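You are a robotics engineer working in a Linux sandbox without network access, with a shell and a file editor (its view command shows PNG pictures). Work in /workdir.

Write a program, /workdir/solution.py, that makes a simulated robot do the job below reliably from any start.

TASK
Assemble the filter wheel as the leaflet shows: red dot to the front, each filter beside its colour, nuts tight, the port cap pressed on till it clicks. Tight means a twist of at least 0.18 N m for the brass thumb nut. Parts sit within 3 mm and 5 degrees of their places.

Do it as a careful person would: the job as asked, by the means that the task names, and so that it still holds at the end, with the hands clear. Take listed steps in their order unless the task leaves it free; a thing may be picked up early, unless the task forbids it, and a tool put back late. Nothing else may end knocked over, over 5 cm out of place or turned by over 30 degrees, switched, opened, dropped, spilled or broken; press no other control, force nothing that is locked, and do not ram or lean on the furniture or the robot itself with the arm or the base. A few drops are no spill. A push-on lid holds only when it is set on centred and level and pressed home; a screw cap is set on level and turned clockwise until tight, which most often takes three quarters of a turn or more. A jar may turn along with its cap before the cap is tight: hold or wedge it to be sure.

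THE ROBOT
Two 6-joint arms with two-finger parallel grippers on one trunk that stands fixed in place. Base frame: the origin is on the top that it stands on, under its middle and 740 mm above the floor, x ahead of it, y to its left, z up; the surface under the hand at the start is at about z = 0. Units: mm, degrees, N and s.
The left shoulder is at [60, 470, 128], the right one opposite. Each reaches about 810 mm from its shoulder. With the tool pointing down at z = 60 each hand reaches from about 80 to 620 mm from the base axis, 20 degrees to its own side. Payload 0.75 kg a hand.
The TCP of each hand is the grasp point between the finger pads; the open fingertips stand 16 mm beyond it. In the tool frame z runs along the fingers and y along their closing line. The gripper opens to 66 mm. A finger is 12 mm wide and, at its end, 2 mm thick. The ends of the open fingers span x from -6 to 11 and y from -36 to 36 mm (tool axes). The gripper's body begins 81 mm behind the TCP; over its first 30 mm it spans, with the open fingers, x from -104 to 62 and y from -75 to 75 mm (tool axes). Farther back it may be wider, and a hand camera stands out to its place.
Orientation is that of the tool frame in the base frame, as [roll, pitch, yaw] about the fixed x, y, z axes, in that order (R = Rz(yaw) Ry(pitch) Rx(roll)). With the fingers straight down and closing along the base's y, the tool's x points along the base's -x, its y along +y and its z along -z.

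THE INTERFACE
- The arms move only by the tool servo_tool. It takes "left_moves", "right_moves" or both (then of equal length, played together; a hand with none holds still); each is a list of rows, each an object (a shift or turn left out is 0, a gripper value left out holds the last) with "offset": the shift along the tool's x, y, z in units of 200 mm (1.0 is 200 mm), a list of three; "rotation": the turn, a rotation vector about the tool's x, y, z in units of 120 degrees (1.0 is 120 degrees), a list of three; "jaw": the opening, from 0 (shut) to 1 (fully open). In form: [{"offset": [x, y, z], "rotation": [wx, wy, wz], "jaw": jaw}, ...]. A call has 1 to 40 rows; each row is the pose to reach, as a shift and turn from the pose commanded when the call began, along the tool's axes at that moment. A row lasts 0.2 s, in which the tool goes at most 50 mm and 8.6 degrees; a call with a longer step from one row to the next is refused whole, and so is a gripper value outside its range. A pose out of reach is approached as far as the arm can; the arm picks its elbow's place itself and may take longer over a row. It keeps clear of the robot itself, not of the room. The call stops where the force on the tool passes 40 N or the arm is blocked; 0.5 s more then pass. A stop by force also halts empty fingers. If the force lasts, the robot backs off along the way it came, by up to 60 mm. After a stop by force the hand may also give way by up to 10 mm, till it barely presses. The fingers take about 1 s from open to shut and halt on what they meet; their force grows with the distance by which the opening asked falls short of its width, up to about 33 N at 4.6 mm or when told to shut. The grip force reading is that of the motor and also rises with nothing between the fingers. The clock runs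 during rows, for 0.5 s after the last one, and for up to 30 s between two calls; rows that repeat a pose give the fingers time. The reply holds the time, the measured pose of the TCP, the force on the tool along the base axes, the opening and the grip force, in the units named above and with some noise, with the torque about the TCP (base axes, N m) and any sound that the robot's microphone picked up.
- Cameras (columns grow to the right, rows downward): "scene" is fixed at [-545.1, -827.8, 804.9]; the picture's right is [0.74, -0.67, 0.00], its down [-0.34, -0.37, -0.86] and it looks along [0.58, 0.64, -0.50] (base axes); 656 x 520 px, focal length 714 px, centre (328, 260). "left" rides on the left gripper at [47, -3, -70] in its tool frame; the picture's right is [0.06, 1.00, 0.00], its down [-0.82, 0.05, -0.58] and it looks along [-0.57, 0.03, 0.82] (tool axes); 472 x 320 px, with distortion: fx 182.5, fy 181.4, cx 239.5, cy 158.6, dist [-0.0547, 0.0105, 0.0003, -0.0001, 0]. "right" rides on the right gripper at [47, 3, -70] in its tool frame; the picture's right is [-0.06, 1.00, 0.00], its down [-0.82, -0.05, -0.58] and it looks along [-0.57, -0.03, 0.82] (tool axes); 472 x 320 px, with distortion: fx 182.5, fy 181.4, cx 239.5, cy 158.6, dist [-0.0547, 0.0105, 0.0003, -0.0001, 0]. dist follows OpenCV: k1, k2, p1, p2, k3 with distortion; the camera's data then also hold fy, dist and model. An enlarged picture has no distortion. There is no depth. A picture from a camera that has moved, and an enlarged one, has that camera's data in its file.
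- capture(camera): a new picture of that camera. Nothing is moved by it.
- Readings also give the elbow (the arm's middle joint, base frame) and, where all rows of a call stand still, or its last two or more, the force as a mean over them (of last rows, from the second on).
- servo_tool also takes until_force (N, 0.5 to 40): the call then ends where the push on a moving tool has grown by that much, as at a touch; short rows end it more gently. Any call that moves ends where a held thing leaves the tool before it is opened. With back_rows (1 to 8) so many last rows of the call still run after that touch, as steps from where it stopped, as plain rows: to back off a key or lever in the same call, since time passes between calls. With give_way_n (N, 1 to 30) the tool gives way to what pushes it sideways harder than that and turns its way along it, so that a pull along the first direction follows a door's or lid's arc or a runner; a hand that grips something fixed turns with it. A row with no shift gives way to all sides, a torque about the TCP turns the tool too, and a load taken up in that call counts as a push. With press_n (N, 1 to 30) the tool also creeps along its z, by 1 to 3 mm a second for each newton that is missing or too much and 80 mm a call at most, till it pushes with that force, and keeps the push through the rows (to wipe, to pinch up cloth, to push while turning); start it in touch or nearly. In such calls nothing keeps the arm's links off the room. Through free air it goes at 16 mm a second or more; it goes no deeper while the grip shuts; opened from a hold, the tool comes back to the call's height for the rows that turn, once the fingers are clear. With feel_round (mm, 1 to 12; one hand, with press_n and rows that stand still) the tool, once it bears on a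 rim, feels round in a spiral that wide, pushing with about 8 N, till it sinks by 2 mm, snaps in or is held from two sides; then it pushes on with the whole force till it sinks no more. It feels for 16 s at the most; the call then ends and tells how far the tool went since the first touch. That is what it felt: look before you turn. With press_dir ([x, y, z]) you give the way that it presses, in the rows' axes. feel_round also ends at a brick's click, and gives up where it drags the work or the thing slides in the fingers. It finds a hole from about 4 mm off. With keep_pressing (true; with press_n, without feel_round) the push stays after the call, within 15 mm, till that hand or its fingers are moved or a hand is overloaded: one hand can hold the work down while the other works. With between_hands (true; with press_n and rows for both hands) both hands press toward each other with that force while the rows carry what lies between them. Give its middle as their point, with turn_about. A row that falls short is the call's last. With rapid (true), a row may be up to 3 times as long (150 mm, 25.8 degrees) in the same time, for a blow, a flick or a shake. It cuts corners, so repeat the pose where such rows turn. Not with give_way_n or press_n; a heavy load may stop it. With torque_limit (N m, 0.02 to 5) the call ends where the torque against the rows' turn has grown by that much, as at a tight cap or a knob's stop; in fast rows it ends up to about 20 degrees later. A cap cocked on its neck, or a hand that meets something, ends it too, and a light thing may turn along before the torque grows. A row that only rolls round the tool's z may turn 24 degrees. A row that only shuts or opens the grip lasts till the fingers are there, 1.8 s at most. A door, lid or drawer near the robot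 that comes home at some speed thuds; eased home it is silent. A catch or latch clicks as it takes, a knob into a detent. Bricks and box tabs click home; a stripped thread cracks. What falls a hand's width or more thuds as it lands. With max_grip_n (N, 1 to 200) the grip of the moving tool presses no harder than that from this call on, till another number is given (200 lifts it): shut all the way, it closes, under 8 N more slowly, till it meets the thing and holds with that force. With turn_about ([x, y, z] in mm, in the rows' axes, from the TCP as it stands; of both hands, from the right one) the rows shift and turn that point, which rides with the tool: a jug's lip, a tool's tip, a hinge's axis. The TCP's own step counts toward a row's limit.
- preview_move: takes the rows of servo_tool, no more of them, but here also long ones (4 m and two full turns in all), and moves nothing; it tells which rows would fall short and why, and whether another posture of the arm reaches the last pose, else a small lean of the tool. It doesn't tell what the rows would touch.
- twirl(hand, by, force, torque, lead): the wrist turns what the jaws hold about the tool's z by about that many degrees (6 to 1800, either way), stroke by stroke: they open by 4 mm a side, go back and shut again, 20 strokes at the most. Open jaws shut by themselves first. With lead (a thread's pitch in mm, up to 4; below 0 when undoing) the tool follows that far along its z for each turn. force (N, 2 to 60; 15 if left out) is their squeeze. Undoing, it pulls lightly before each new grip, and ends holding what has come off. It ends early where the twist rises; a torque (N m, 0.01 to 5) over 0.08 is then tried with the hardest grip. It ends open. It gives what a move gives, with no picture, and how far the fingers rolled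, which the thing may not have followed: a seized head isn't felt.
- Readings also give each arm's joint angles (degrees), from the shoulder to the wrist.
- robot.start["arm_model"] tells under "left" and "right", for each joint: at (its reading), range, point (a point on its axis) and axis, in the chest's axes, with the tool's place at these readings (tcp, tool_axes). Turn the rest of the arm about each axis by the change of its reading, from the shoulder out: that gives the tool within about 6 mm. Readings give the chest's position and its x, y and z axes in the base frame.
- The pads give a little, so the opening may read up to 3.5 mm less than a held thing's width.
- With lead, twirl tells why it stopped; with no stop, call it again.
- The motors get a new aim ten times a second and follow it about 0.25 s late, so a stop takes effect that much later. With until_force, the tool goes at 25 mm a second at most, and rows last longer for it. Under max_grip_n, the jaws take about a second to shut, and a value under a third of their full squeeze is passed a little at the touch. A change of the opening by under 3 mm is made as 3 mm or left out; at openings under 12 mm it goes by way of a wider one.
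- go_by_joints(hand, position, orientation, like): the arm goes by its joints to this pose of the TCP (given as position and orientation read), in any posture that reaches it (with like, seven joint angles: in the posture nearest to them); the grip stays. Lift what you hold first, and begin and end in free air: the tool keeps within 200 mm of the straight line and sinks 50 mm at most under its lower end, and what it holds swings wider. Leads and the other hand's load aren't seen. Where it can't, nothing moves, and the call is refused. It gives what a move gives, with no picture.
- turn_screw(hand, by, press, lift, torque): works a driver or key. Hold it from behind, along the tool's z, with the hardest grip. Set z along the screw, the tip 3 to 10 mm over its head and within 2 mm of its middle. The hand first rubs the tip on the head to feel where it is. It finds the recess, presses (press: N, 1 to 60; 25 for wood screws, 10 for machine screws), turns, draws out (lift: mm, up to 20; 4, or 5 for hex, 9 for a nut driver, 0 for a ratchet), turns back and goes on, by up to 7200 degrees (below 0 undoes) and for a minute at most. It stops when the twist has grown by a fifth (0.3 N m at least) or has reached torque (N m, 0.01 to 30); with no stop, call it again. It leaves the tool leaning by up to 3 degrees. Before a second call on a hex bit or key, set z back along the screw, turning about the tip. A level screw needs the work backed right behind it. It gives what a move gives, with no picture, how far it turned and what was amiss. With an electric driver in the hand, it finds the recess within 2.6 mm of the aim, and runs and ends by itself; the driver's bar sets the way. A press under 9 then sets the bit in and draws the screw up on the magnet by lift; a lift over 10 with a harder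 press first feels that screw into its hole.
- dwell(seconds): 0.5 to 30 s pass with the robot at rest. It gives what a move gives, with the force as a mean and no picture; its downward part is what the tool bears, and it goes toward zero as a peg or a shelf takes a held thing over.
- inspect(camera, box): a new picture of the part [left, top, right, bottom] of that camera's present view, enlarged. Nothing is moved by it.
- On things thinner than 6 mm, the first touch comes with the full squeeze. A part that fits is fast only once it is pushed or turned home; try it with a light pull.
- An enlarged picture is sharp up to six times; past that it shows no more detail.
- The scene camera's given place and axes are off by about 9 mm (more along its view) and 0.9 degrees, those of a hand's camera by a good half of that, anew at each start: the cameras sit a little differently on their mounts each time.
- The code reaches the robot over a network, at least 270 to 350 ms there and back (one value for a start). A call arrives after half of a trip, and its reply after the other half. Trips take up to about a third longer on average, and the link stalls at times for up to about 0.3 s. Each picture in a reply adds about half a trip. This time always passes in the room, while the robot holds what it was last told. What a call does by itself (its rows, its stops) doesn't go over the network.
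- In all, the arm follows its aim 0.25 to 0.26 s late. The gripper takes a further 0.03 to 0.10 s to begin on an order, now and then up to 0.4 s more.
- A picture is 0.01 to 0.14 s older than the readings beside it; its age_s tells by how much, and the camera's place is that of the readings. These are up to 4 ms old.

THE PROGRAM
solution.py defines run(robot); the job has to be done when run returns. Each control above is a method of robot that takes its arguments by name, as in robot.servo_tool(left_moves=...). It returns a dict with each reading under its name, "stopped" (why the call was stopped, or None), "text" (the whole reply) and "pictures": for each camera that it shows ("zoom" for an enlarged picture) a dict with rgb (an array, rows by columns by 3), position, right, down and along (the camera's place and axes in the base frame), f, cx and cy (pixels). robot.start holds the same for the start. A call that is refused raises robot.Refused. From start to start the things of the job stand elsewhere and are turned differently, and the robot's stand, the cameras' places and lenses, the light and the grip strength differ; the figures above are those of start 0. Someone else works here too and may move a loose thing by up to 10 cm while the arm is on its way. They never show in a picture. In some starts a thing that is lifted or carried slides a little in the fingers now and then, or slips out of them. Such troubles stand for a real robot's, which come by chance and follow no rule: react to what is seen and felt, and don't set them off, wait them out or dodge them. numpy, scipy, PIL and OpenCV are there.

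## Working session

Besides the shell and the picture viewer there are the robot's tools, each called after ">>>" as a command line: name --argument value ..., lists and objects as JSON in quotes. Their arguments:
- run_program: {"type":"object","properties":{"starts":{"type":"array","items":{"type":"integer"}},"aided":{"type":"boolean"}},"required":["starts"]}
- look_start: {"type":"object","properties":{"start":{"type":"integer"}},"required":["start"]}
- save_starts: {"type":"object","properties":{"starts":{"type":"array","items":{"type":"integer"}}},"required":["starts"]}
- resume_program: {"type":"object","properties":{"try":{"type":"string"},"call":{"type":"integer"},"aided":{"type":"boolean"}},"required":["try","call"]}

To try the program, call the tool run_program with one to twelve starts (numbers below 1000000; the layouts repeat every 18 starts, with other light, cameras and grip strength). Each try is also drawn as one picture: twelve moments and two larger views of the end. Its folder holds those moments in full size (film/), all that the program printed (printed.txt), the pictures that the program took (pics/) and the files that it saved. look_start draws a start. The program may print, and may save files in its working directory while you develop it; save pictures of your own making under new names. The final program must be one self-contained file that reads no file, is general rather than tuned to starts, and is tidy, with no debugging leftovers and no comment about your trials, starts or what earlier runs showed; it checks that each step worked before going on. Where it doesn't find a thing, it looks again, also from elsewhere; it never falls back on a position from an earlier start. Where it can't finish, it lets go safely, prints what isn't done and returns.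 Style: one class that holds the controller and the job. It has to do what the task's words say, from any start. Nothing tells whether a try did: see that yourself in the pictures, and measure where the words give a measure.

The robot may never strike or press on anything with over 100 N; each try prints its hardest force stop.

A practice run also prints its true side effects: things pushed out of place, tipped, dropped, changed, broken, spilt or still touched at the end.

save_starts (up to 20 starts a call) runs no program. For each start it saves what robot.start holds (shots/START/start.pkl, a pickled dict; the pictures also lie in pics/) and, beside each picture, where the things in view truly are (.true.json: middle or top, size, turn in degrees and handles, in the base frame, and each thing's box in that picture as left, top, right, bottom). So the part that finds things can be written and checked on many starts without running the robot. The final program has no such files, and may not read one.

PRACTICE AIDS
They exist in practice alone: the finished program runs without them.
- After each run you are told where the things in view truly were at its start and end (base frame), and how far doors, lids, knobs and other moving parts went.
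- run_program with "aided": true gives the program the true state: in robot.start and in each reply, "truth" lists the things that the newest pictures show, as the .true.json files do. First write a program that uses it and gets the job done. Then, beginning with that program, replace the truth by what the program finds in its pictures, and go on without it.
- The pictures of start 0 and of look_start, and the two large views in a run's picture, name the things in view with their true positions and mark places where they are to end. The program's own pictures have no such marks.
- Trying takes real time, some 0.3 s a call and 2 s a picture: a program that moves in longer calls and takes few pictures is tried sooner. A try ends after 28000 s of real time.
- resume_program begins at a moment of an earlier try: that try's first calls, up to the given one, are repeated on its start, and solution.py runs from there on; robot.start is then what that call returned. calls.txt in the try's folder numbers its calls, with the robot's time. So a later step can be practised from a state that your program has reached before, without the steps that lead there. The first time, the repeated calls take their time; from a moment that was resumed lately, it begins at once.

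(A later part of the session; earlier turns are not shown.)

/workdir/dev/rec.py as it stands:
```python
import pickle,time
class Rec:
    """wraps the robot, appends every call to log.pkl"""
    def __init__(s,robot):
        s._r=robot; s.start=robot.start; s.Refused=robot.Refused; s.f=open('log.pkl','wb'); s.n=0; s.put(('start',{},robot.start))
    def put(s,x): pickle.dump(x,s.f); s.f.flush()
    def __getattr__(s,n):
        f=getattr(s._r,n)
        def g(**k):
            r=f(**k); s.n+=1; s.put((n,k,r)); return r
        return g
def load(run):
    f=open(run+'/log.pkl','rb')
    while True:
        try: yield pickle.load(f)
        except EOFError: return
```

```bash
cd /workdir && cut -c1-150 runs/031_start268/calls.txt | sed -n 95,215p; ls runs/031_start268/pics | grep png | tr '\n' ' '; cat src/z_dev.py; cat src/z_exp.py; cat /tmp/sheet.py
```

```text
95 183.6 s servo_tool
96 185.2 s servo_tool
97 186.8 s servo_tool
98 188.3 s servo_tool
99 190.0 s servo_tool
100 191.8 s servo_tool
101 193.2 s inspect
102 196.5 s servo_tool
103 198.1 s servo_tool
104 199.8 s servo_tool
105 201.6 s servo_tool
106 202.7 s servo_tool
107 204.0 s servo_tool
108 205.8 s servo_tool
109 209.1 s servo_tool
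110 210.7 s servo_tool
111 214.8 s servo_tool
112 215.1 s preview_move
113 220.0 s servo_tool
114 221.4 s servo_tool
115 221.7 s capture
116 222.4 s inspect
117 223.1 s preview_move
118 225.3 s servo_tool
119 227.0 s servo_tool
120 228.6 s servo_tool
121 230.1 s servo_tool
122 231.7 s servo_tool
123 233.5 s servo_tool
124 237.3 s servo_tool
125 238.6 s servo_tool
126 238.9 s inspect
127 239.5 s inspect
128 241.3 s servo_tool
129 243.2 s servo_tool
130 246.7 s servo_tool
131 250.2 s servo_tool
132 253.6 s servo_tool
133 257.1 s servo_tool
134 258.9 s servo_tool
135 260.4 s servo_tool
136 261.4 s servo_tool
137 263.0 s servo_tool
138 264.9 s servo_tool
139 266.1 s servo_tool
140 266.4 s inspect
141 268.4 s servo_tool
142 268.7 s inspect
143 269.2 s inspect
144 271.3 s servo_tool
145 272.6 s servo_tool
146 274.4 s servo_tool
147 276.9 s servo_tool
148 278.7 s servo_tool
149 279.9 s servo_tool
150 280.3 s inspect
151 282.2 s servo_tool
152 282.6 s inspect
153 283.1 s inspect
154 285.8 s preview_move
155 287.4 s servo_tool
156 288.6 s servo_tool
157 290.4 s servo_tool
158 291.6 s servo_tool
159 292.0 s capture
160 292.8 s inspect
161 296.3 s servo_tool
162 296.6 s capture
163 297.4 s inspect
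164 301.2 s servo_tool
165 301.6 s capture
166 302.3 s inspect
167 305.6 s servo_tool
168 310.9 s servo_tool
169 311.2 s capture
170 313.2 s servo_tool
171 313.5 s capture
172 319.3 s servo_tool
173 320.8 s servo_tool
174 321.1 s capture
175 322.6 s preview_move
176 324.7 s servo_tool
177 326.4 s servo_tool
178 326.8 s capture
179 327.6 s inspect
180 331.4 s servo_tool
181 331.7 s capture
182 332.4 s inspect
183 336.2 s servo_tool
184 336.5 s capture
185 337.3 s inspect
186 340.1 s preview_move
187 341.7 s servo_tool
188 343.1 s servo_tool
189 346.6 s servo_tool
190 348.2 s servo_tool
191 348.6 s capture
192 349.6 s preview_move
193 351.3 s servo_tool
194 352.5 s servo_tool
195 355.6 s servo_tool
196 357.4 s servo_tool
197 357.8 s capture
198 358.6 s inspect
199 362.4 s servo_tool
200 362.7 s capture
201 363.5 s inspect
202 367.2 s servo_tool
203 367.6 s capture
204 368.3 s inspect
205 371.2 s preview_move
206 372.8 s servo_tool
207 374.2 s servo_tool
208 378.0 s servo_tool
209 379.7 s servo_tool
210 380.0 s capture
211 380.8 s inspect
212 384.9 s servo_tool
213 385.2 s capture
214 386.1 s inspect
215 390.0 s servo_tool
000_left.png 000_right.png 000_scene.png 002_left.png 005_right.png 007_left.png 010_left.png 013_left.png 015_left.png 018_left.png 020_left.png 024_right.png 027_right.png 030_right.png 032_right.png 035_right.png 037_right.png 040_right.png 041_zoom.png 044_right.png 045_zoom.png 048_right.png 049_zoom.png 053_right.png 054_zoom.png 057_right.png 058_zoom.png 060_right.png 062_zoom.png 065_right.png 066_zoom.png 068_right.png 069_zoom.png 073_left.png 074_zoom.png 078_left.png 079_zoom.png 081_left.png 082_zoom.png 087_left.png 088_zoom.png 090_left.png 091_zoom.png 094_left.png 095_zoom.png 097_left.png 098_zoom.png 101_left.png 102_zoom.png 107_left.png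 108_left.png 116_right.png 118_zoom.png 127_zoom.png 143_left.png 144_zoom.png 155_zoom.png 157_zoom.png 171_zoom.png 174_zoom.png 175_zoom.png 182_zoom.png 184_zoom.png 186_zoom.png 192_left.png 193_zoom.png 195_left.png 196_zoom.png 199_left.png 200_zoom.png 203_left.png 205_left.png 209_left.png 213_left.png 214_zoom.png 216_left.png 217_zoom.png 220_left.png 221_zoom.png 227_left.png 234_left.png 235_zoom.png 237_left.png 238_zoom.png 240_left.png 241_zoom.png 248_left.png 249_zoom.png 251_left.png 252_zoom.png 254_left.png 255_zoom.png 260_left.png 262_left.png 264_left.png 266_left.png 269_left.png 272_left.png 276_right.png 278_right.png 280_right.png 282_right.png 286_right.png 288_right.png 293_left.png 300_left.png 301_zoom.png 303_left.png 304_zoom.png 306_left.png 314_left.png 315_zoom.png 317_left.png 318_zoom.png 320_left.png 321_zoom.png 329_left.png 330_zoom.png 332_left.png 333_zoom.png 335_left.png 336_zoom.png 340_left.png 342_left.png 345_left.png 347_left.png 349_left.png 351_left.png 354_right.png 356_right.png 358_right.png 360_right.png 363_right.png 365_right.png 370_left.png 371_zoom.png 373_left.png 374_zoom.png 376_left.png 377_zoom.png 384_left.png 385_zoom.png 387_left.png 388_zoom.png 390_left.png 391_zoom.png 397_left.png 398_zoom.png 400_left.png 401_zoom.png 403_left.png 410_left.png 411_zoom.png 413_left.png 414_zoom.png 416_left.png 417_zoom.png 422_left.png 424_left.png 427_left.png 429_left.png 432_left.png 434_left.png 438_right.png 440_right.png 443_right.png 445_right.png 448_right.png 450_right.png 455_left.png 456_zoom.png 458_left.png 459_zoom.png 461_left.png 469_left.png 470_zoom.png 472_left.png 478_left.png 479_zoom.png 481_left.png 482_zoom.png 484_left.png 485_zoom.png 500_left.png 

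import os, sys, pickle, time, traceback, functools; sys.path.insert(0, '/workdir/dev')
from rec import Rec, load
LOG = open('dbg.txt', 'w'); J = None; RESUME = None; C = FilterWheelJob
def dbg(*a):
    np.set_printoptions(precision=2, suppress=True, linewidth=200)
    print(f"[{J.robot.n} t{J.reading['clock']:.0f}]", *[f"{x:.2f}" if isinstance(x, (float, np.floating)) else x for x in a], file=LOG, flush=True)
_print = print
def print(*a, **k):
    _print(*a, **k)
    if 'file' not in k: dbg('PRINT', *a, J.hand, J.tool(J.hand)[:3, 3], J.gap(J.hand))
def news(r): return ' | '.join(l[:70] for l in r['text'].split('\n') if not l.startswith(('left', 'right', 'clock', 'chest')))
def P(p): return None if p is None else np.r_[p[:3, 3], yaw_of(p), tilt_of(p)].round(1)
_fit = fit; FITS = open('fits.pkl', 'wb'); MATCHES = []
def fit(view, shape, pose, spread, *a, **k):
    out = _fit(view, shape, pose, spread, *a, **k)
    fr = sys._getframe(1); fr = fr.f_back if fr.f_code.co_name in ('measure', 'fit_upright') else fr; who = fr.f_code.co_name
    MATCHES.append(round(float(out[1]), 2))
    if who not in ('sight_base', 'sight_fingers'):
        if len(MATCHES) == 1:
            loc = fr.f_locals
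            pickle.dump((J.robot.n, who, getattr(loc.get('part'), 'name', loc.get('name')), {k: v for k, v in view.items() if k != 'pixels'}, pose, out[:2], {k: v for k, v in loc.items() if isinstance(v, np.ndarray) and v.shape == (4, 4) or k == 'screens'}), FITS); FITS.flush()
        if MATCHES[-1] >= max(MATCHES):
            seen = invert(view['pose']) @ out[0]; im = view['rgb'][..., ::-1].copy(); px = project(view, transform(seen, shape(invert(seen)[:3, 3])[:, :3]))
            for p, c in zip(px, lookup(view, view['blind'], px)[1]):
                if c: cv2.circle(im, tuple(int(v) for v in p.round()), 1, (0, 255, 0), -1)
            cv2.imwrite(f'fit_{J.robot.n}_{who}.png', im)
    return out
def hook(name, after, before=None):
    f = getattr(C, name)
    def g(s, *a, **k):
        b = before(s, *a, **k) if before else None
        out = f(s, *a, **k); after(s, out, b, *a, **k); return out
    setattr(C, name, g)
def F(s): return np.array(s.reading[s.hand + '_ft_force'])
hook('look', lambda s, o, b, *a: MATCHES.clear())
hook('examine', lambda s, o, b, h, p, spot: dbg('examine', p.name, h, spot, MATCHES, P(o)))
hook('look_round', lambda s, o, b, p, spot: dbg('round', spot, o))
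hook('survey', lambda s, o, b: dbg('survey'))
hook('calibrate', lambda s, o, b, h: dbg('calib', h, o, len(s.sightings), P(s.carriers['base']), s.faults[h]))
hook('arrive', lambda s, o, b, h, p, *a: dbg('arrive', s.robot.n - b, difference(p, s.tool(h))[:3]), lambda s, *a: s.robot.n)
hook('pick', lambda s, o, b, l: dbg('picked', s.hand, P(s.tried[-1]), s.gap(s.hand), 'grip', s.reading[s.hand + '_gripper_force']))
hook('sight_held', lambda s, o, b: dbg('held', MATCHES, s.held[:3, 3] - b[:3, 3], 'lean', righting(b), righting(s.held), s.held[:3, 3]), lambda s: s.held)
hook('sight_carrier', lambda s, o, b, n: dbg('carrier', n, MATCHES, difference(b, s.carriers[n])[[0, 1, 2, 5]], yaw_of(s.carriers[n])), lambda s, n: s.carriers[n])
hook('sight_seated', lambda s, o, b: dbg('check', MATCHES, None if o is None else difference(s.seat_of(s.part), o)))
hook('line_up', lambda s, o, b, h, p, *a: dbg('line', s.robot.n - b, difference(p, s.tool(h))), lambda s, *a: s.robot.n)
hook('lower', lambda s, o, b, g: dbg('lower', o, s.robot.n - b, difference(g, s.tool(s.hand)), F(s), news(s.reading)), lambda s, *a: s.robot.n)
hook('free_spot', lambda s, o, b: dbg('free', P(o)))
hook('choose_grip', lambda s, o, b, *a: s.robot.n - b != 1 and dbg('previews', s.robot.n - b, o[0], P(o[1])), lambda s, *a: s.robot.n)
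hook('roll', lambda s, o, b, h, a, st, **k: st < 15 and dbg('roll', round(a), round(abs(s.joints(h)[5] - b)), o, s.gap(h), s.tool(h)[:3, 3], news(s.reading)), lambda s, h, *a, **k: s.joints(h)[5])
hook('command', lambda s, o, b, h, r, a, **k: ('press_n' in k or 'heard' in s.reading['text'] or 'out of reach' in s.reading['text']) and dbg('cmd', k, s.tool(h)[:3, 3], F(s), news(s.reading)))
def snap(s, step, name, tries):
    d = {k: v for k, v in s.__dict__.items() if k not in ('robot', 'reading', 'fitted', 'part')}
    d['fitted'] = [p.name for p in s.fitted]; d['views'] = [{k: x for k, x in v.items() if k != 'pixels'} for v in s.views] if s.views is not None and not s.fitted else s.views and [np.packbits(v['blind']) for v in s.views]
    pickle.dump(d, open(f'state_{s.robot.n}.pkl', 'wb')); dbg('==== ' + name)
hook('persist', lambda *a: None, snap)
def resume(robot):
    global J
    import glob
    folder, call = RESUME; J = C.__new__(C); J.__dict__.update(pickle.load(open(f'{folder}/state_{call}.pkl', 'rb')))
    root = [f for f in sorted(glob.glob('/workdir/runs/*_' + folder.split('_')[-1])) if f <= folder and 'finding' in open(f + '/dbg.txt').readline()][-1]
    first = sorted(glob.glob(root + '/state_*.pkl'), key=lambda f: int(f.split('_')[-1][:-4]))[1]
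    masks = J.views; J.views = [dict(v, pixels=np.float32(v['rgb'])) for v in pickle.load(open(first, 'rb'))['views']]
    for v, m in zip(J.views, masks or ()):
        if not isinstance(m, dict): v['blind'] = np.unpackbits(m).reshape(v['blind'].shape) > 0
    J.fitted = [p for p in STEPS if p.name in J.fitted]; J.robot = Rec(robot); J.robot.n = call; J.part = STEPS[len(J.fitted)]
    J.robot.start = next(load(root))[2] if os.path.exists(root + '/log.pkl') else pickle.load(open('/workdir/shots/' + root.split('start')[-1] + '/start.pkl', 'rb'))
    J.reading = J.robot.dwell(seconds=0.5)
def do(parts):
    for part in parts:
        if part in (CELLS[0], COVER) and WHEEL in J.fitted: J.persist(J.align_wheel, "turning the wheel", 12)
        if part is COVER: J.spare_cover = None
        J.part, J.left_at = part, None
        J.persist(J.install, f"fitting the {part.name}", 14); J.fitted.append(part)
EXPERIMENT = None
def run(robot):
    global J
    try:
        if RESUME: resume(robot)
        else: J = C(Rec(robot))
        if EXPERIMENT: EXPERIMENT()
        elif RESUME: do(STEPS[len(J.fitted):]); [J.park(h) for h in HANDS]
        else: J.run()
    except Exception:
        dbg(traceback.format_exc()); _print(traceback.format_exc()[-300:])
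    _print(len(J.fitted), 'cpu', round(time.process_time()))


import os, sys, pickle, time, traceback, functools; sys.path.insert(0, '/workdir/dev')
from rec import Rec, load
LOG = open('dbg.txt', 'w'); J = None; RESUME = None; C = FilterWheelJob
def dbg(*a):
    np.set_printoptions(precision=2, suppress=True, linewidth=200)
    print(f"[{J.robot.n} t{J.reading['clock']:.0f}]", *[f"{x:.2f}" if isinstance(x, (float, np.floating)) else x for x in a], file=LOG, flush=True)
_print = print
def print(*a, **k):
    _print(*a, **k)
    if 'file' not in k: dbg('PRINT', *a, J.hand, J.tool(J.hand)[:3, 3], J.gap(J.hand))
def news(r): return ' | '.join(l[:70] for l in r['text'].split('\n') if not l.startswith(('left', 'right', 'clock', 'chest')))
def P(p): return None if p is None else np.r_[p[:3, 3], yaw_of(p), tilt_of(p)].round(1)
_fit = fit; FITS = open('fits.pkl', 'wb'); MATCHES = []
def fit(view, shape, pose, spread, *a, **k):
    out = _fit(view, shape, pose, spread, *a, **k)
    fr = sys._getframe(1); fr = fr.f_back if fr.f_code.co_name in ('measure', 'fit_upright') else fr; who = fr.f_code.co_name
    MATCHES.append(round(float(out[1]), 2))
    if who not in ('sight_base', 'sight_fingers'):
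        if len(MATCHES) == 1:
            loc = fr.f_locals
            pickle.dump((J.robot.n, who, getattr(loc.get('part'), 'name', loc.get('name')), {k: v for k, v in view.items() if k != 'pixels'}, pose, out[:2], {k: v for k, v in loc.items() if isinstance(v, np.ndarray) and v.shape == (4, 4) or k == 'screens'}), FITS); FITS.flush()
        if MATCHES[-1] >= max(MATCHES):
            seen = invert(view['pose']) @ out[0]; im = view['rgb'][..., ::-1].copy(); px = project(view, transform(seen, shape(invert(seen)[:3, 3])[:, :3]))
            for p, c in zip(px, lookup(view, view['blind'], px)[1]):
                if c: cv2.circle(im, tuple(int(v) for v in p.round()), 1, (0, 255, 0), -1)
            cv2.imwrite(f'fit_{J.robot.n}_{who}.png', im)
    return out
def hook(name, after, before=None):
    f = getattr(C, name)
    def g(s, *a, **k):
        b = before(s, *a, **k) if before else None
        out = f(s, *a, **k); after(s, out, b, *a, **k); return out
    setattr(C, name, g)
def F(s): return np.array(s.reading[s.hand + '_ft_force'])
hook('look', lambda s, o, b, *a: MATCHES.clear())
hook('examine', lambda s, o, b, h, p, spot: dbg('examine', p.name, h, spot, MATCHES, P(o)))
hook('look_round', lambda s, o, b, p, spot: dbg('round', spot, o))
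hook('survey', lambda s, o, b: dbg('survey'))
hook('calibrate', lambda s, o, b, h: dbg('calib', h, o, len(s.sightings), P(s.carriers['base']), s.faults[h]))
hook('arrive', lambda s, o, b, h, p, *a: dbg('arrive', s.robot.n - b, difference(p, s.tool(h))[:3]), lambda s, *a: s.robot.n)
hook('pick', lambda s, o, b, l: dbg('picked', s.hand, P(s.tried[-1]), s.gap(s.hand), 'grip', s.reading[s.hand + '_gripper_force']))
hook('sight_held', lambda s, o, b: dbg('held', MATCHES, s.held[:3, 3] - b[:3, 3], 'lean', righting(b), righting(s.held), s.held[:3, 3]), lambda s: s.held)
hook('sight_carrier', lambda s, o, b, n: dbg('carrier', n, MATCHES, difference(b, s.carriers[n])[[0, 1, 2, 5]], yaw_of(s.carriers[n])), lambda s, n: s.carriers[n])
hook('sight_seated', lambda s, o, b: dbg('check', MATCHES, None if o is None else difference(s.seat_of(s.part), o)))
hook('line_up', lambda s, o, b, h, p, *a: dbg('line', s.robot.n - b, difference(p, s.tool(h))), lambda s, *a: s.robot.n)
hook('lower', lambda s, o, b, g: dbg('lower', o, s.robot.n - b, difference(g, s.tool(s.hand)), F(s), news(s.reading)), lambda s, *a: s.robot.n)
hook('free_spot', lambda s, o, b: dbg('free', P(o)))
hook('choose_grip', lambda s, o, b, *a: s.robot.n - b != 1 and dbg('previews', s.robot.n - b, o[0], P(o[1])), lambda s, *a: s.robot.n)
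hook('roll', lambda s, o, b, h, a, st, **k: st < 15 and dbg('roll', round(a), round(abs(s.joints(h)[5] - b)), o, s.gap(h), s.tool(h)[:3, 3], news(s.reading)), lambda s, h, *a, **k: s.joints(h)[5])
hook('command', lambda s, o, b, h, r, a, **k: ('press_n' in k or 'heard' in s.reading['text'] or 'out of reach' in s.reading['text']) and dbg('cmd', k, s.tool(h)[:3, 3], F(s), news(s.reading)))
def snap(s, step, name, tries):
    d = {k: v for k, v in s.__dict__.items() if k not in ('robot', 'reading', 'fitted', 'part')}
    d['fitted'] = [p.name for p in s.fitted]; d['views'] = [{k: x for k, x in v.items() if k != 'pixels'} for v in s.views] if s.views is not None and not s.fitted else s.views and [np.packbits(v['blind']) for v in s.views]
    pickle.dump(d, open(f'state_{s.robot.n}.pkl', 'wb')); dbg('==== ' + name)
hook('persist', lambda *a: None, snap)
def resume(robot):
    global J
    import glob
    folder, call = RESUME; J = C.__new__(C); J.__dict__.update(pickle.load(open(f'{folder}/state_{call}.pkl', 'rb')))
    root = [f for f in sorted(glob.glob('/workdir/runs/*_' + folder.split('_')[-1])) if f <= folder and 'finding' in open(f + '/dbg.txt').readline()][-1]
    first = sorted(glob.glob(root + '/state_*.pkl'), key=lambda f: int(f.split('_')[-1][:-4]))[1]
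    masks = J.views; J.views = [dict(v, pixels=np.float32(v['rgb'])) for v in pickle.load(open(first, 'rb'))['views']]
    for v, m in zip(J.views, masks or ()):
        if not isinstance(m, dict): v['blind'] = np.unpackbits(m).reshape(v['blind'].shape) > 0
    J.fitted = [p for p in STEPS if p.name in J.fitted]; J.robot = Rec(robot); J.robot.n = call; J.part = STEPS[len(J.fitted)]
    J.robot.start = next(load(root))[2] if os.path.exists(root + '/log.pkl') else pickle.load(open('/workdir/shots/' + root.split('start')[-1] + '/start.pkl', 'rb'))
    J.reading = J.robot.dwell(seconds=0.5)
def do(parts):
    for part in parts:
        if part in (CELLS[0], COVER) and WHEEL in J.fitted: J.persist(J.align_wheel, "turning the wheel", 12)
        if part is COVER: J.spare_cover = None
        J.part, J.left_at = part, None
        J.persist(J.install, f"fitting the {part.name}", 14); J.fitted.append(part)
EXPERIMENT = None
def run(robot):
    global J
    try:
        if RESUME: resume(robot)
        else: J = C(Rec(robot))
        if EXPERIMENT: EXPERIMENT()
        elif RESUME: do(STEPS[len(J.fitted):]); [J.park(h) for h in HANDS]
        else: J.run()
    except Exception:
        dbg(traceback.format_exc()); _print(traceback.format_exc()[-300:])
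    _print(len(J.fitted), 'cpu', round(time.process_time()))
RESUME = ('/workdir/runs/029_start230', 563)
def EXPERIMENT():
    J.hand = 'left'; J.learn_aim('left'); J.learn_aim('right'); J.left_at = np.array([315.67, 76.57])
    J.persist(J.install, 'fitting the cover', 14); J.fitted.append(COVER); J.park('left')
import sys,glob,cv2,numpy as np,os
run,lo,hi,out=sys.argv[1],int(sys.argv[2]),int(sys.argv[3]),sys.argv[4]
fs=sorted(glob.glob(run+'/pics/*.png'),key=lambda f:int(os.path.basename(f).split('_')[0]))
print([os.path.basename(f)[:-4] for f in fs][-14:], len(fs))
fs=[f for f in fs if lo<=int(os.path.basename(f).split('_')[0])<=hi]
ims=[]
for f in fs:
    im=cv2.resize(cv2.imread(f),(400,272)); cv2.putText(im,os.path.basename(f)[:-4],(4,20),0,.6,(0,0,255),2); ims.append(im)
while len(ims)%4: ims.append(ims[0]*0)
cv2.imwrite(out,np.vstack([np.hstack(ims[i:i+4]) for i in range(0,len(ims),4)]))
```

```bash
cd /workdir && python /tmp/sheet.py runs/031_start268 107 205 /tmp/s268.png; ls runs/031_start256/pics | grep png | sed -n 45,80p | tr '\n' ' '; cat src/a_geo.py
```

```text
['456_zoom', '458_left', '459_zoom', '461_left', '469_left', '470_zoom', '472_left', '478_left', '479_zoom', '481_left', '482_zoom', '484_left', '485_zoom', '500_left'] 184
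094_zoom.png 096_left.png 097_zoom.png 100_left.png 101_zoom.png 106_left.png 107_left.png 115_right.png 117_zoom.png 130_zoom.png 147_left.png 148_zoom.png 159_zoom.png 160_zoom.png 170_zoom.png 172_zoom.png 173_zoom.png 180_left.png 181_zoom.png 183_left.png 184_zoom.png 186_left.png 187_zoom.png 191_left.png 193_left.png 197_left.png 203_left.png 204_zoom.png 207_left.png 213_left.png 214_zoom.png 216_left.png 223_left.png 224_zoom.png 226_left.png 227_zoom.png """Assemble the filter wheel: bush, pocket wheel, eight cells, cover, three nuts, port cap.

Both arms are first calibrated against the base of the filter wheel, seen by their hand cameras.
Every part is then found by its look, measured by fitting its edges, picked up, measured again
in the fingers, set on its seat, and checked there.

Lengths are in mm and poses are 4 x 4 matrices. The origin of a part is the middle of its
underside. That of the base is the foot of its shaft, and its front lies toward -x.
"""
from collections import namedtuple
from functools import partial
from itertools import product
from operator import itemgetter

import cv2
import numpy as np
from scipy.optimize import least_squares
from scipy.spatial.transform import Rotation


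# ---------------------------------------------------------------- poses

def frame(position=(0, 0, 0), turn=(0, 0, 0)):
    """The pose with this position and this rotation vector (degrees)."""
    pose = np.eye(4)
    pose[:3, :3] = cv2.Rodrigues(np.radians(np.asarray(turn, float)))[0]
    pose[:3, 3] = position
    return pose


def yawed(angle, position=(0, 0, 0)):
    return frame(position, (0, 0, angle))


def raised(pose, by):
    return frame((0, 0, by)) @ pose


def invert(pose):
    inverse = np.eye(4)
    inverse[:3, :3] = pose[:3, :3].T
    inverse[:3, 3] = -pose[:3, :3].T @ pose[:3, 3]
    return inverse


def transform(pose, points):
    return np.asarray(points, float) @ pose[:3, :3].T + pose[:3, 3]


def difference(origin, pose):
    """Shift and rotation vector (degrees) from origin to pose, along the axes of origin."""
    step = invert(origin) @ pose
    return np.r_[step[:3, 3], Rotation.from_matrix(step[:3, :3]).as_rotvec(degrees=True)]


def yaw_of(pose):
    return np.degrees(np.arctan2(-pose[0, 1], pose[1, 1]))


def yaw_toward(way):
    return np.degrees(np.arctan2(way[1], way[0]))


def tilt_of(pose):
    return np.degrees(np.arccos(np.clip(pose[2, 2], -1, 1)))


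def lies_flat(pose):
    return not 8 < tilt_of(pose) < 172


def levelled(pose):
    return yawed(yaw_of(pose), pose[:3, 3])


def wrap(angle):
    return (angle + 180) % 360 - 180


def downward(position, yaw, lean=0):
    """The tool pointing down; at yaw 0 its camera looks ahead, and a lean swings it that way."""
    return yawed(yaw, position) @ frame(turn=(0, 180 - lean, 0))


def span(limit, step):
    return np.arange(-int(limit / step), int(limit / step) + 1) * step


def grid(xs, ys, zs):
    return np.stack(np.meshgrid(xs, ys, zs, indexing="ij"), -1).reshape(-1, 3).astype(float)


# ---------------------------------------------------------------- shapes
# An edge point is a row (x, y, z, tangent). A solid is an upright cylinder (x, y, foot, top, r).

def ring(x, y, z, radius, count=24):
    angle = (np.arange(count) + 0.5) * 2 * np.pi / count
    cos, sin, zero = np.cos(angle), np.sin(angle), np.zeros(count)
    return np.c_[x + radius * cos, y + radius * sin, z + zero, -sin, cos, zero]


def line(start, end, count):
    way = np.subtract(end, start, dtype=float)
    share = (np.arange(count)[:, None] + 1) / (count + 1)
    return np.c_[start + share * way, np.tile(way / np.linalg.norm(way), (count, 1))]


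def triangle(tip, back, half_width, z):
    corners = [(tip, 0, z), (back, half_width, z), (back, -half_width, z)]
    return np.vstack([line(corners[i - 1], corners[i], 4) for i in range(3)])


def hidden(points, eye, solids):
    """Which of the points lie behind one of the solids."""
    ray = eye - points
    behind = np.zeros(len(points), bool)
    for x, y, foot, top, radius in solids:
        levels = (np.array([[foot], [top]]) - points[:, 2]) / (ray[:, 2] + 1e-9)
        enter, leave = levels.min(0).clip(0, 1), levels.max(0).clip(0, 1)
        start = points[:, :2] - (x, y)
        nearest = -(start * ray[:, :2]).sum(1) / ((ray[:, :2] ** 2).sum(1) + 1e-9)
        miss = np.linalg.norm(start + nearest.clip(enter, leave)[:, None] * ray[:, :2], axis=1)
        behind |= (leave > enter + 1e-4) & (miss < radius - 0.03)
    return behind


def outline(eye, solids, marks=()):
    """The edge points of the solids, and the marks on them, that the eye sees."""
    edges = list(marks)
    for x, y, foot, top, radius in solids:
        count = int(np.clip(3 * radius, 12, 64))
        edges += [ring(x, y, top, radius, count), ring(x, y, foot, radius, count)]
        toward = np.arctan2(eye[1] - y, eye[0] - x)
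        aside = np.arccos(min(radius / np.hypot(eye[0] - x, eye[1] - y), 1))
        for angle in (toward - aside, toward + aside) if aside > 0 else ():
            flank = (x + radius * np.cos(angle), y + radius * np.sin(angle))
            edges.append(line((*flank, foot), (*flank, top), int(np.clip((top - foot) / 2, 1, 8))))
    edges = np.vstack(edges)
    return edges[~hidden(edges[:, :3], eye, solids)]


def recess(eye, radius, mouth, floor):
    """What the eye sees of the edge round the floor of a hole, through the hole's mouth."""
    edge = ring(0, 0, floor, radius, 32)
    share = (mouth - floor) / (eye[2] - floor + 1e-9)
    through = edge[:, :2] + share * (eye[:2] - edge[:, :2])
    return edge[(0 < share < 1) & (np.linalg.norm(through, axis=1) < radius - 0.4)]


def posed(shape, stance):
    """The shape, turned and shifted to this stance."""
    def edges(eye):
        own = shape(transform(invert(stance), eye))
        return np.c_[transform(stance, own[:, :3]), own[:, 3:] @ stance[:3, :3].T]
    return edges


def screened(shape, solids):
    """The shape without the edges that these solids hide."""
    def edges(eye):
        own = shape(eye)
        return own[~hidden(own[:, :3], eye, solids)]
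    return edges


TABLE_TO_BASE = 26.3
POSTS = ((-62.0, 62.0), (-62.0, -62.0), (68.0, 0.0))
POST_TOP, STUD_TOP, SHAFT_TOP = 34.9, 49.65, 32.4
POST_SOLIDS = [solid for x, y in POSTS
               for solid in ((x, y, 0, POST_TOP, 5.96), (x, y, POST_TOP, STUD_TOP - 1, 2.98))]
BASE_SOLIDS = [*POST_SOLIDS, (0, 0, 0, SHAFT_TOP - 1.4, 5.9)]
LEAFLET_SOLIDS = [(210 + 0.73 * z, y, -TABLE_TO_BASE, z - TABLE_TO_BASE, 15)
                  for z, y, _ in grid(range(0, 240, 20), span(210, 21), [0])]
PORT_X = -42.0


def base_edges(eye):
    marks = [ring(PORT_X, 0, 1.26, 14.1), ring(PORT_X, 0, 1.26, 10.21),
             triangle(-72.9, -61.4, 6.66, 0)]
    marks += [ring(x, y, STUD_TOP, 1.92, 8) for x, y in POSTS]
    marks += [line((x, -72, -1.93), (x, 72, -1.93), 20) for x in (-75.7, 79.5) if eye[0] / x < 1]
    marks += [line((-72, y, -1.93), (74, y, -1.93), 20) for y in (-75.55, 75.55) if eye[1] / y < 1]
    return outline(eye, BASE_SOLIDS, marks)


WHEEL_TOP, POCKET_FLOOR, BUSH_HEIGHT = 7.1, 1.9, 10.0
POCKET_WAYS = [-np.array([np.cos(k * np.pi / 4), np.sin(k * np.pi / 4)]) for k in range(8)]
WHEEL_SOLIDS = [(0, 0, 0, WHEEL_TOP, 58.36), (0, 0, WHEEL_TOP, 22, 12.9)]
EYELET_TOP, PORT_TOP, KNOB_X = 3.8, 15.8, 5.0
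COVER_SOLIDS = [(KNOB_X, 0, 10.4, 24, 14.97), (PORT_X, 0, 5.8, PORT_TOP, 13.12),
                (PORT_X, 0, 5, 5.8, 16.58), *[(x, y, 0.6, EYELET_TOP, 7.46) for x, y in POSTS]]


def wheel_edges(eye):
    marks = [triangle(-12.9, -6.16, 3.88, 22)]
    marks += [ring(*21.46 * way, WHEEL_TOP, 5.17, 10) for way in POCKET_WAYS]
    marks += [ring(*42 * way, WHEEL_TOP, 13.76) for way in POCKET_WAYS[1:]]
    return outline(eye, WHEEL_SOLIDS, marks)


def cover_edges(eye):
    marks = [ring(PORT_X, 0, PORT_TOP, 10.37)]
    marks += [ring(x, y, EYELET_TOP, 3.54, 12) for x, y in POSTS]
    marks += [line((x, -74, 3.7), (x, 74, 3.7), 12) for x in (-74, 78.2)]
    marks += [line((-74, y, 3.7), (78, y, 3.7), 12) for y in (-74, 74)]
    return outline(eye, COVER_SOLIDS, marks)


def bush_edges(eye):
    upper, lower = ring(0, 0, 8.95, 6.15, 32), ring(0, 0, 0.74, 6.15, 32)
    facing = upper[:, :2] @ eye[:2] / np.hypot(*eye[:2])
    steep = eye[2] > np.hypot(*eye[:2])
    return np.vstack([outline(eye, [(0, 0, 0.3, 9.5, 11)]),
                      upper[steep & (facing > 2)], lower[steep & (facing < -3)]])


def cell_edges(eye):
    rims = [ring(0, 0, z, 10.12, 32) for z in (0.3, 15)]
    return np.vstack([outline(eye, [(0, 0, 0.5, 15, 12.7)], rims),
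                      recess(eye, 10.12, 15, 12), recess(eye, 10.12, 0, 3)])


def nut_edges(eye):
    return outline(eye, [(0, 0, 3.4, 14, 12.75), (0, 0, 0, 3.4, 7.8)],
                   [ring(0, 0, 0, 3.8, 24), ring(0, 0, 14, 3.34, 24)])


def cap_edges(eye):
    return np.vstack([outline(eye, [(0, 0, 0.8, 11.6, 16.78)], [ring(0, 0, 0.8, 13.6, 40)]),
                      recess(eye, 13.3, 0.8, 8)])


FINGER_CORNERS = np.array([(8.47, 0, 16), (8.47, 1.4, 16), (13.69, 11.9, -10.04), (-1.73, 0, 16.07),
                           (-20.31, 4.9, -39.8), (13.46, 28.6, -30), (-23, 5, -55),
                           (16, 60, -45), (-46, 60, -70), (-46, 5, -70)])


def finger_corners(gap):
    return [(FINGER_CORNERS + (0, gap / 2, 0)) * (1, side, 1) for side in (1, -1)]


def finger_edges(gap):
    return np.vstack([line(corners[a], corners[b], count) for corners in finger_corners(gap)
                      for a, b, count in ((0, 3, 8), (1, 2, 22), (3, 4, 22))])


def hand_points(gap):
    """Points on the outside of the fingers, the hand's camera and the gripper's body."""
    points = [grid((25, 47, 70), (-22, 0, 22), [-46]),
              grid(np.linspace(-104, 62, 7), span(75, 25), [-81])]
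    for rise, thickness in ((0, 2), (7, 4.5), (14, 7.2), (26, 12), (36, 20), (46, 29), (60, 45)):
        across = np.linspace(-2 - rise / 3, 9 + min(rise, 25) / 5, 4)
        points.append(grid(across, (-gap / 2 - thickness, gap / 2 + thickness), [16 - rise]))
    return np.vstack(points)


def pinch(spot, yaw, lean=0, aside=2.5):
    """The tool with the spot between its fingertips, aside mm off its axis toward the camera."""
    return downward(spot, yaw, lean) @ frame((-aside, 0, -12))


def box(pose, reach, height):
    return transform(pose, grid((-reach, reach), (-reach, reach), (0, height)))


def fingertips(pose):
    """The height of the fingers' lowest corner."""
    return transform(pose, FINGER_CORNERS[:4])[:, 2].min()


def righting(held):
    """The lean of the tool at which a part that is so held stands upright."""
    return np.degrees(np.arctan2(-held[0, 2], -held[2, 2]))


def likes(pose, others):
    """How many of the other poses are much the same as this one."""
    return sum(np.linalg.norm(difference(pose, other)) < 25 for other in others)


def plate(top):
    """Solids that fill the square of the base or the cover, up to this height."""
    return [(x, y, -TABLE_TO_BASE, top, 12) for x, y, _ in grid(span(68, 17), span(68, 17), [0])]


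def placed(pose, solids):
    return [(*transform(pose, (x, y, foot)), top + pose[2, 3], radius)
            for x, y, foot, top, radius in solids]


def crowding(points, solids, margin):
    """A cost for points that come within margin of the solids; it is steep inside them."""
    low, high = points[:, :2].min(0), points[:, :2].max(0)
    outside = np.maximum(low - solids[:, :2], solids[:, :2] - high).max(1) - solids[:, 4]
    x, y, _, top, radius = solids[outside < margin].T
    aside = np.hypot(points[:, :1] - x, points[:, 1:2] - y) - radius
    room = np.maximum(aside, points[:, 2:] - top).min(1, initial=margin)
    return ((1 - room / margin) ** 2).sum() + 8 * max(-room.min(), 0)


# ---------------------------------------------------------------- pictures
# A view is a picture as the robot gives it, with "pose" (where its camera truly was), "blind"
# (the pixels that show the fingers or what they hold) and "pixels" (the picture as floats).

def camera_pose(picture):
    pose = frame(picture["position"])
    axes = np.array([picture["right"], picture["down"], picture["along"]]).T
    pose[:3, :3] = Rotation.from_matrix(axes).as_matrix()
    return pose


def project(view, points):
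    """Column and row of points that are given in the camera's frame."""
    flat = points[..., :2] / np.maximum(points[..., 2:], 1e-3)
    if "dist" in view:
        k1, k2, p1, p2, k3 = view["dist"]
        x, y = flat[..., 0], flat[..., 1]
        square = np.minimum(x * x + y * y, 4)
        gain = 1 + square * (k1 + square * (k2 + square * k3))
        flat = np.stack([x * gain + 2 * p1 * x * y + p2 * (square + 2 * x * x),
                         y * gain + p1 * (square + 2 * y * y) + 2 * p2 * x * y], -1)
    pixels = flat * (view["f"], view.get("fy", view["f"])) + (view["cx"] - 0.5, view["cy"] - 0.5)
    return np.clip(pixels, -3e4, 3e4)


def paint(view, mask, points):
    """Fill the convex hull of points that are given in the camera's frame."""
    hull = cv2.convexHull(project(view, points).round().astype(np.int32))
    return cv2.fillConvexPoly(mask, hull, 1)


def blinded(view, solids, margin=1.0):
    """The view, blind to these solids and to what lies behind them."""
    mask, to_camera = view["blind"].astype(np.uint8), invert(view["pose"])
    for x, y, foot, top, radius in solids:
        rims = np.vstack([ring(x, y, z, radius + margin)[:, :3] for z in (foot, top + margin)])
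        if transform(to_camera, rims)[:, 2].min() > 5:
            paint(view, mask, transform(to_camera, rims))
    return dict(view, blind=mask > 0)


def lookup(view, image, pixels):
    """The image's values at the pixels, and which of the pixels are in open sight."""
    size = np.array(view["blind"].shape[::-1])
    index = pixels.round().astype(int).clip(0, size - 1)
    rows, columns = index[..., 1], index[..., 0]
    inside = ((index > 2) & (index < size - 3)).all(-1)
    return image[rows, columns], inside & ~view["blind"][rows, columns]


def edge_normals(view, seen, edges):
    points = transform(seen, edges[:, :3])
    pixels = project(view, points)
    along = project(view, points + 0.1 * edges[:, 3:] @ seen[:3, :3].T) - pixels
    along /= np.linalg.norm(along, axis=1)[:, None] + 1e-9
    return pixels, np.c_[along[:, 1], -along[:, 0]]


def sweep(view, shape, pose, shifts, turns=((0, 0, 0),), blur=1.5):
    """Of these shifts and turns of the pose, the one that lays the shape best on edges."""
    smooth = cv2.GaussianBlur(view["pixels"], (0, 0), blur)
    slopes = np.stack([cv2.Sobel(smooth, -1, 1, 0), cv2.Sobel(smooth, -1, 0, 1)], -1) * blur
    best_score, best = -1.0, pose
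    for turn in turns:
        turned = pose @ frame(turn=turn)
        seen = invert(view["pose"]) @ turned
        edges = shape(invert(seen)[:3, 3])
        edges = edges[::1 + len(edges) // 200]
        normals = edge_normals(view, seen, edges)[1]
        slope, clear = lookup(view, slopes,
                              project(view, transform(seen, edges[:, :3] + shifts[:, None])))
        across = np.linalg.norm(np.einsum("spcd,pd->spc", slope, normals), axis=-1)
        scores = (np.minimum(across, 100) * clear).sum(1)
        if scores.max() > best_score:
            best_score, best = scores.max(), turned @ frame(shifts[scores.argmax()])
    return best


def nearest_edges(view, pixels, normals, reach):
    """How far along each normal the nearest clear edge lies (NaN where there is none)."""
    steps = np.arange(-reach - 1.5, reach + 1.51, 0.5)
    profile = 0
    for aside in (-1, 0, 1):
        spots = pixels[:, None] + steps[:, None] * normals[:, None]
        spots = (spots + aside * normals[:, None, ::-1] * (-1, 1)).astype(np.float32)
        profile = profile + cv2.remap(view["pixels"], spots[..., 0], spots[..., 1],
                                      cv2.INTER_CUBIC, borderMode=cv2.BORDER_REPLICATE) / 3
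    rise = profile[:, 4:] - profile[:, :-4] + profile[:, 3:-1] - profile[:, 1:-3]
    rise, steps = np.linalg.norm(rise, axis=2), steps[3:-3]
    before, at, after = rise[:, :-2], rise[:, 1:-1], rise[:, 2:]
    peak = (at > before) & (at >= after) & (at > 18)
    merit = peak * np.minimum(at, 120) * np.exp(-0.5 * (steps / (0.6 * reach)) ** 2)
    best = np.arange(len(pixels)), merit.argmax(1)
    bend = np.minimum(before[best] - 2 * at[best] + after[best], -1e-6)
    offsets = steps[best[1]] + 0.25 * (before[best] - after[best]) / bend
    return np.where(peak.any(1), offsets, np.nan)


def fit(view, shape, pose, spread, reaches=(5, 3, 2, 2)):
    """Refine a pose that is good to within spread (3 shifts, 3 turns) on the shape's edges.

    Gives the pose, the share of the edge points in sight that match, and the information matrix.
    """
    guess, stiffness = pose, np.diag(np.asarray(spread, float) ** -2)
    to_camera = invert(view["pose"])
    for reach in reaches:
        edges = shape(invert(to_camera @ pose)[:3, 3])
        pixels, normals = edge_normals(view, to_camera @ pose, edges)
        clear = lookup(view, view["blind"], pixels)[1]
        if clear.sum() < 20:
            return guess, 0.0, np.zeros((6, 6))
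        offsets = nearest_edges(view, pixels[clear], normals[clear], reach)
        found = np.flatnonzero(clear)[np.isfinite(offsets)]
        points, normals = edges[found, :3], normals[found]
        aims = (pixels[found] * normals).sum(1) + offsets[np.isfinite(offsets)]
        for _ in range(4):
            here, *nudged = [
                (project(view, transform(to_camera @ pose, points + nudge)) * normals).sum(1)
                for nudge in np.vstack([np.zeros(3), np.eye(3) * 0.01])]
            slope = (np.array(nudged) - here).T / 0.01
            slope = np.c_[slope, np.radians(np.cross(points, slope))]
            misses = aims - here
            weighted = slope.T / (1 + (4 * misses / reach) ** 2)
            information = weighted @ slope
            step = np.linalg.solve(information + stiffness,
                                   weighted @ misses - stiffness @ difference(guess, pose))
            pose = pose @ frame(step[:3], step[3:])
    return pose, (abs(misses) < 0.45 * reaches[-1]).sum() / clear.sum(), information


def fit_upright(view, shape, pose, turn_spread):
    """Fit a part that is near, and upright unless a tilt explains the view clearly better."""
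    fits = []
    for tilt, handicap in ((0.2, 0), (3.5, 0.08)):
        found, match, _ = fit(view, shape, pose, (2, 2, 2.5, tilt, tilt, turn_spread), (8, 5, 3, 3))
        fits.append((match - handicap, found))
    return max(fits, key=itemgetter(0))


def measure(view, shape, pose, doubt, turn_doubt, spread):
    """Fit a shape that stands within doubt mm and turn_doubt degrees of the pose."""
    pixel = max(np.linalg.norm(view["pose"][:3, 3] - pose[:3, 3]) / view["f"], 0.2)
    for shift, turn, blur in ((max(doubt / 6, 3 * pixel), 4.0, 2.5), (pixel, 0.5, 1.2)):
        shifts = grid(span(doubt, shift), span(doubt, shift), [0])
        pose = sweep(view, shape, pose, shifts, grid([0], [0], span(turn_doubt, turn)), blur)
        doubt, turn_doubt = min(1.2 * shift, doubt), min(turn_doubt, 3)
    return fit(view, shape, pose, spread, (7, 4, 3, 3, 3))[:2]


def weights(information):
    """The matrix that scales the miss of a fitted pose to its standard deviations."""
    spread = np.linalg.inv(information + 1e-4 * np.eye(6)) + np.diag([0.2] * 3 + [0.08] * 3) ** 2
    return np.linalg.cholesky(np.linalg.inv(spread)).T


# ---------------------------------------------------------------- the table from above

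MAP_STEP = 2.0
MAP = np.stack(np.meshgrid(np.arange(-20, 680, MAP_STEP), span(620, MAP_STEP), indexing="ij"), -1)


def distances(spot):
    return np.linalg.norm(MAP - spot[:2], axis=-1)


def at(image, spots):
    """The values of an image laid out on MAP at these places."""
    index = ((np.asarray(spots)[..., :2] - MAP[0, 0]) / MAP_STEP).round().astype(int)
    index = index.clip(0, np.array(MAP.shape[:2]) - 1)
    return image[index[..., 0], index[..., 1]]


def top_view(view, height):
    """The view laid out on MAP at this height, taking the table round about as white.

    Gives hue, saturation, brightness, and a weight that is 0 out of sight and 1 from right above.
    """
    points = np.dstack([MAP, np.broadcast_to(height, MAP.shape[:2])])
    seen = transform(invert(view["pose"]), points)
    colour, clear = lookup(view, cv2.GaussianBlur(view["pixels"], (0, 0), 0.7), project(view, seen))
    steepness = (view["pose"][2, 3] - height) / np.linalg.norm(seen, axis=-1)
    weight = (clear & (seen[..., 2] > 0) & (steepness > 0.45)) * steepness ** 4
    table = (weight > 0) & (abs(MAP[..., 0] - 270) < 230) & (abs(MAP[..., 1]) < 480)
    white = np.percentile(colour[table], 70, axis=0) if table.any() else 255
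    colour = (colour / (white + 1e-3)).astype(np.float32)
    hue, saturation, _ = cv2.split(cv2.cvtColor(colour, cv2.COLOR_RGB2HSV))
    bright = colour.mean(2)
    bare = ((weight > 0) & (saturation < 0.15) & (bright > 0.6)).astype(np.float32)
    around = (cv2.blur(bright * bare, (35, 35)) + 0.02) / (cv2.blur(bare, (35, 35)) + 0.02)
    return hue, saturation, bright / around, weight


def ramp(values, low, high):
    return np.clip((values - low) / (high - low), 0, 1)


def hued(middle, width):
    return lambda hue, saturation, bright: ((abs(wrap(hue - middle)) < width)
                                            * ramp(saturation, 0.15, 0.4))


def greyish(hue, saturation, bright):
    return ramp(bright, 0.9, 0.65) * ramp(bright, 0.2, 0.35) * ramp(saturation, 0.35, 0.2)


def blackish(hue, saturation, bright):
    return ramp(bright, 0.8, 0.5) * ramp(saturation * bright, 0.15, 0.08)


def whitish(hue, saturation, bright):
    return ramp(bright, 0.95, 1.2) * ramp(saturation, 0.3, 0.15)


def slate(hue, saturation, bright):
    return (abs(hue - 205) < 18) * (saturation > 0.2) * (bright < 0.8)


def marked(hue, saturation, bright):
    return (saturation > 0.25) | (abs(bright - 0.92) > 0.32)


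def coverage(layers, colour):
    """For each place on MAP, the share of the top views in which it has the colour."""
    votes = sum(weight * colour(*tones) for *tones, weight in layers)
    return votes / (sum(layer[3] for layer in layers) + 0.01)


def annulus(inner, outer):
    steps = span(outer, MAP_STEP)
    distance = np.hypot(*np.meshgrid(steps, steps))
    inside = (distance >= inner) & (distance <= outer)
    return inside.astype(np.float32) / inside.sum()


def likeness(layers, colour, hole, radius):
    """For each place on MAP, how much more this ring has the colour than what lies round it."""
    kernels = annulus(hole, radius - 1), annulus(radius + 4, radius + 9), annulus(0, hole / 2)
    total, weights_seen = 0, 0.02
    for *tones, weight in layers:
        clear = (weight > 0).astype(np.float32)
        tint = colour(*tones).astype(np.float32) * clear
        shares, sights = [], []
        for kernel in kernels:
            sights.append(cv2.filter2D(clear, -1, kernel))
            shares.append(cv2.filter2D(tint, -1, kernel) / (sights[-1] + 1e-3))
        weight = weight * ramp(sights[0], 0.5, 1)
        rest = (shares[1] + shares[2]) / 2 if hole else shares[1]
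        total, weights_seen = total + weight * (shares[0] - rest), weights_seen + weight
    return total / weights_seen


def peaks(scores, least, apart):
    """The places on MAP where the scores peak, best first."""
    scores, found = scores.copy(), []
    while scores.max() > least and len(found) < 6:
        found.append(MAP.reshape(-1, 2)[scores.argmax()])
        scores[distances(found[-1]) < apart] = 0
    return found
```

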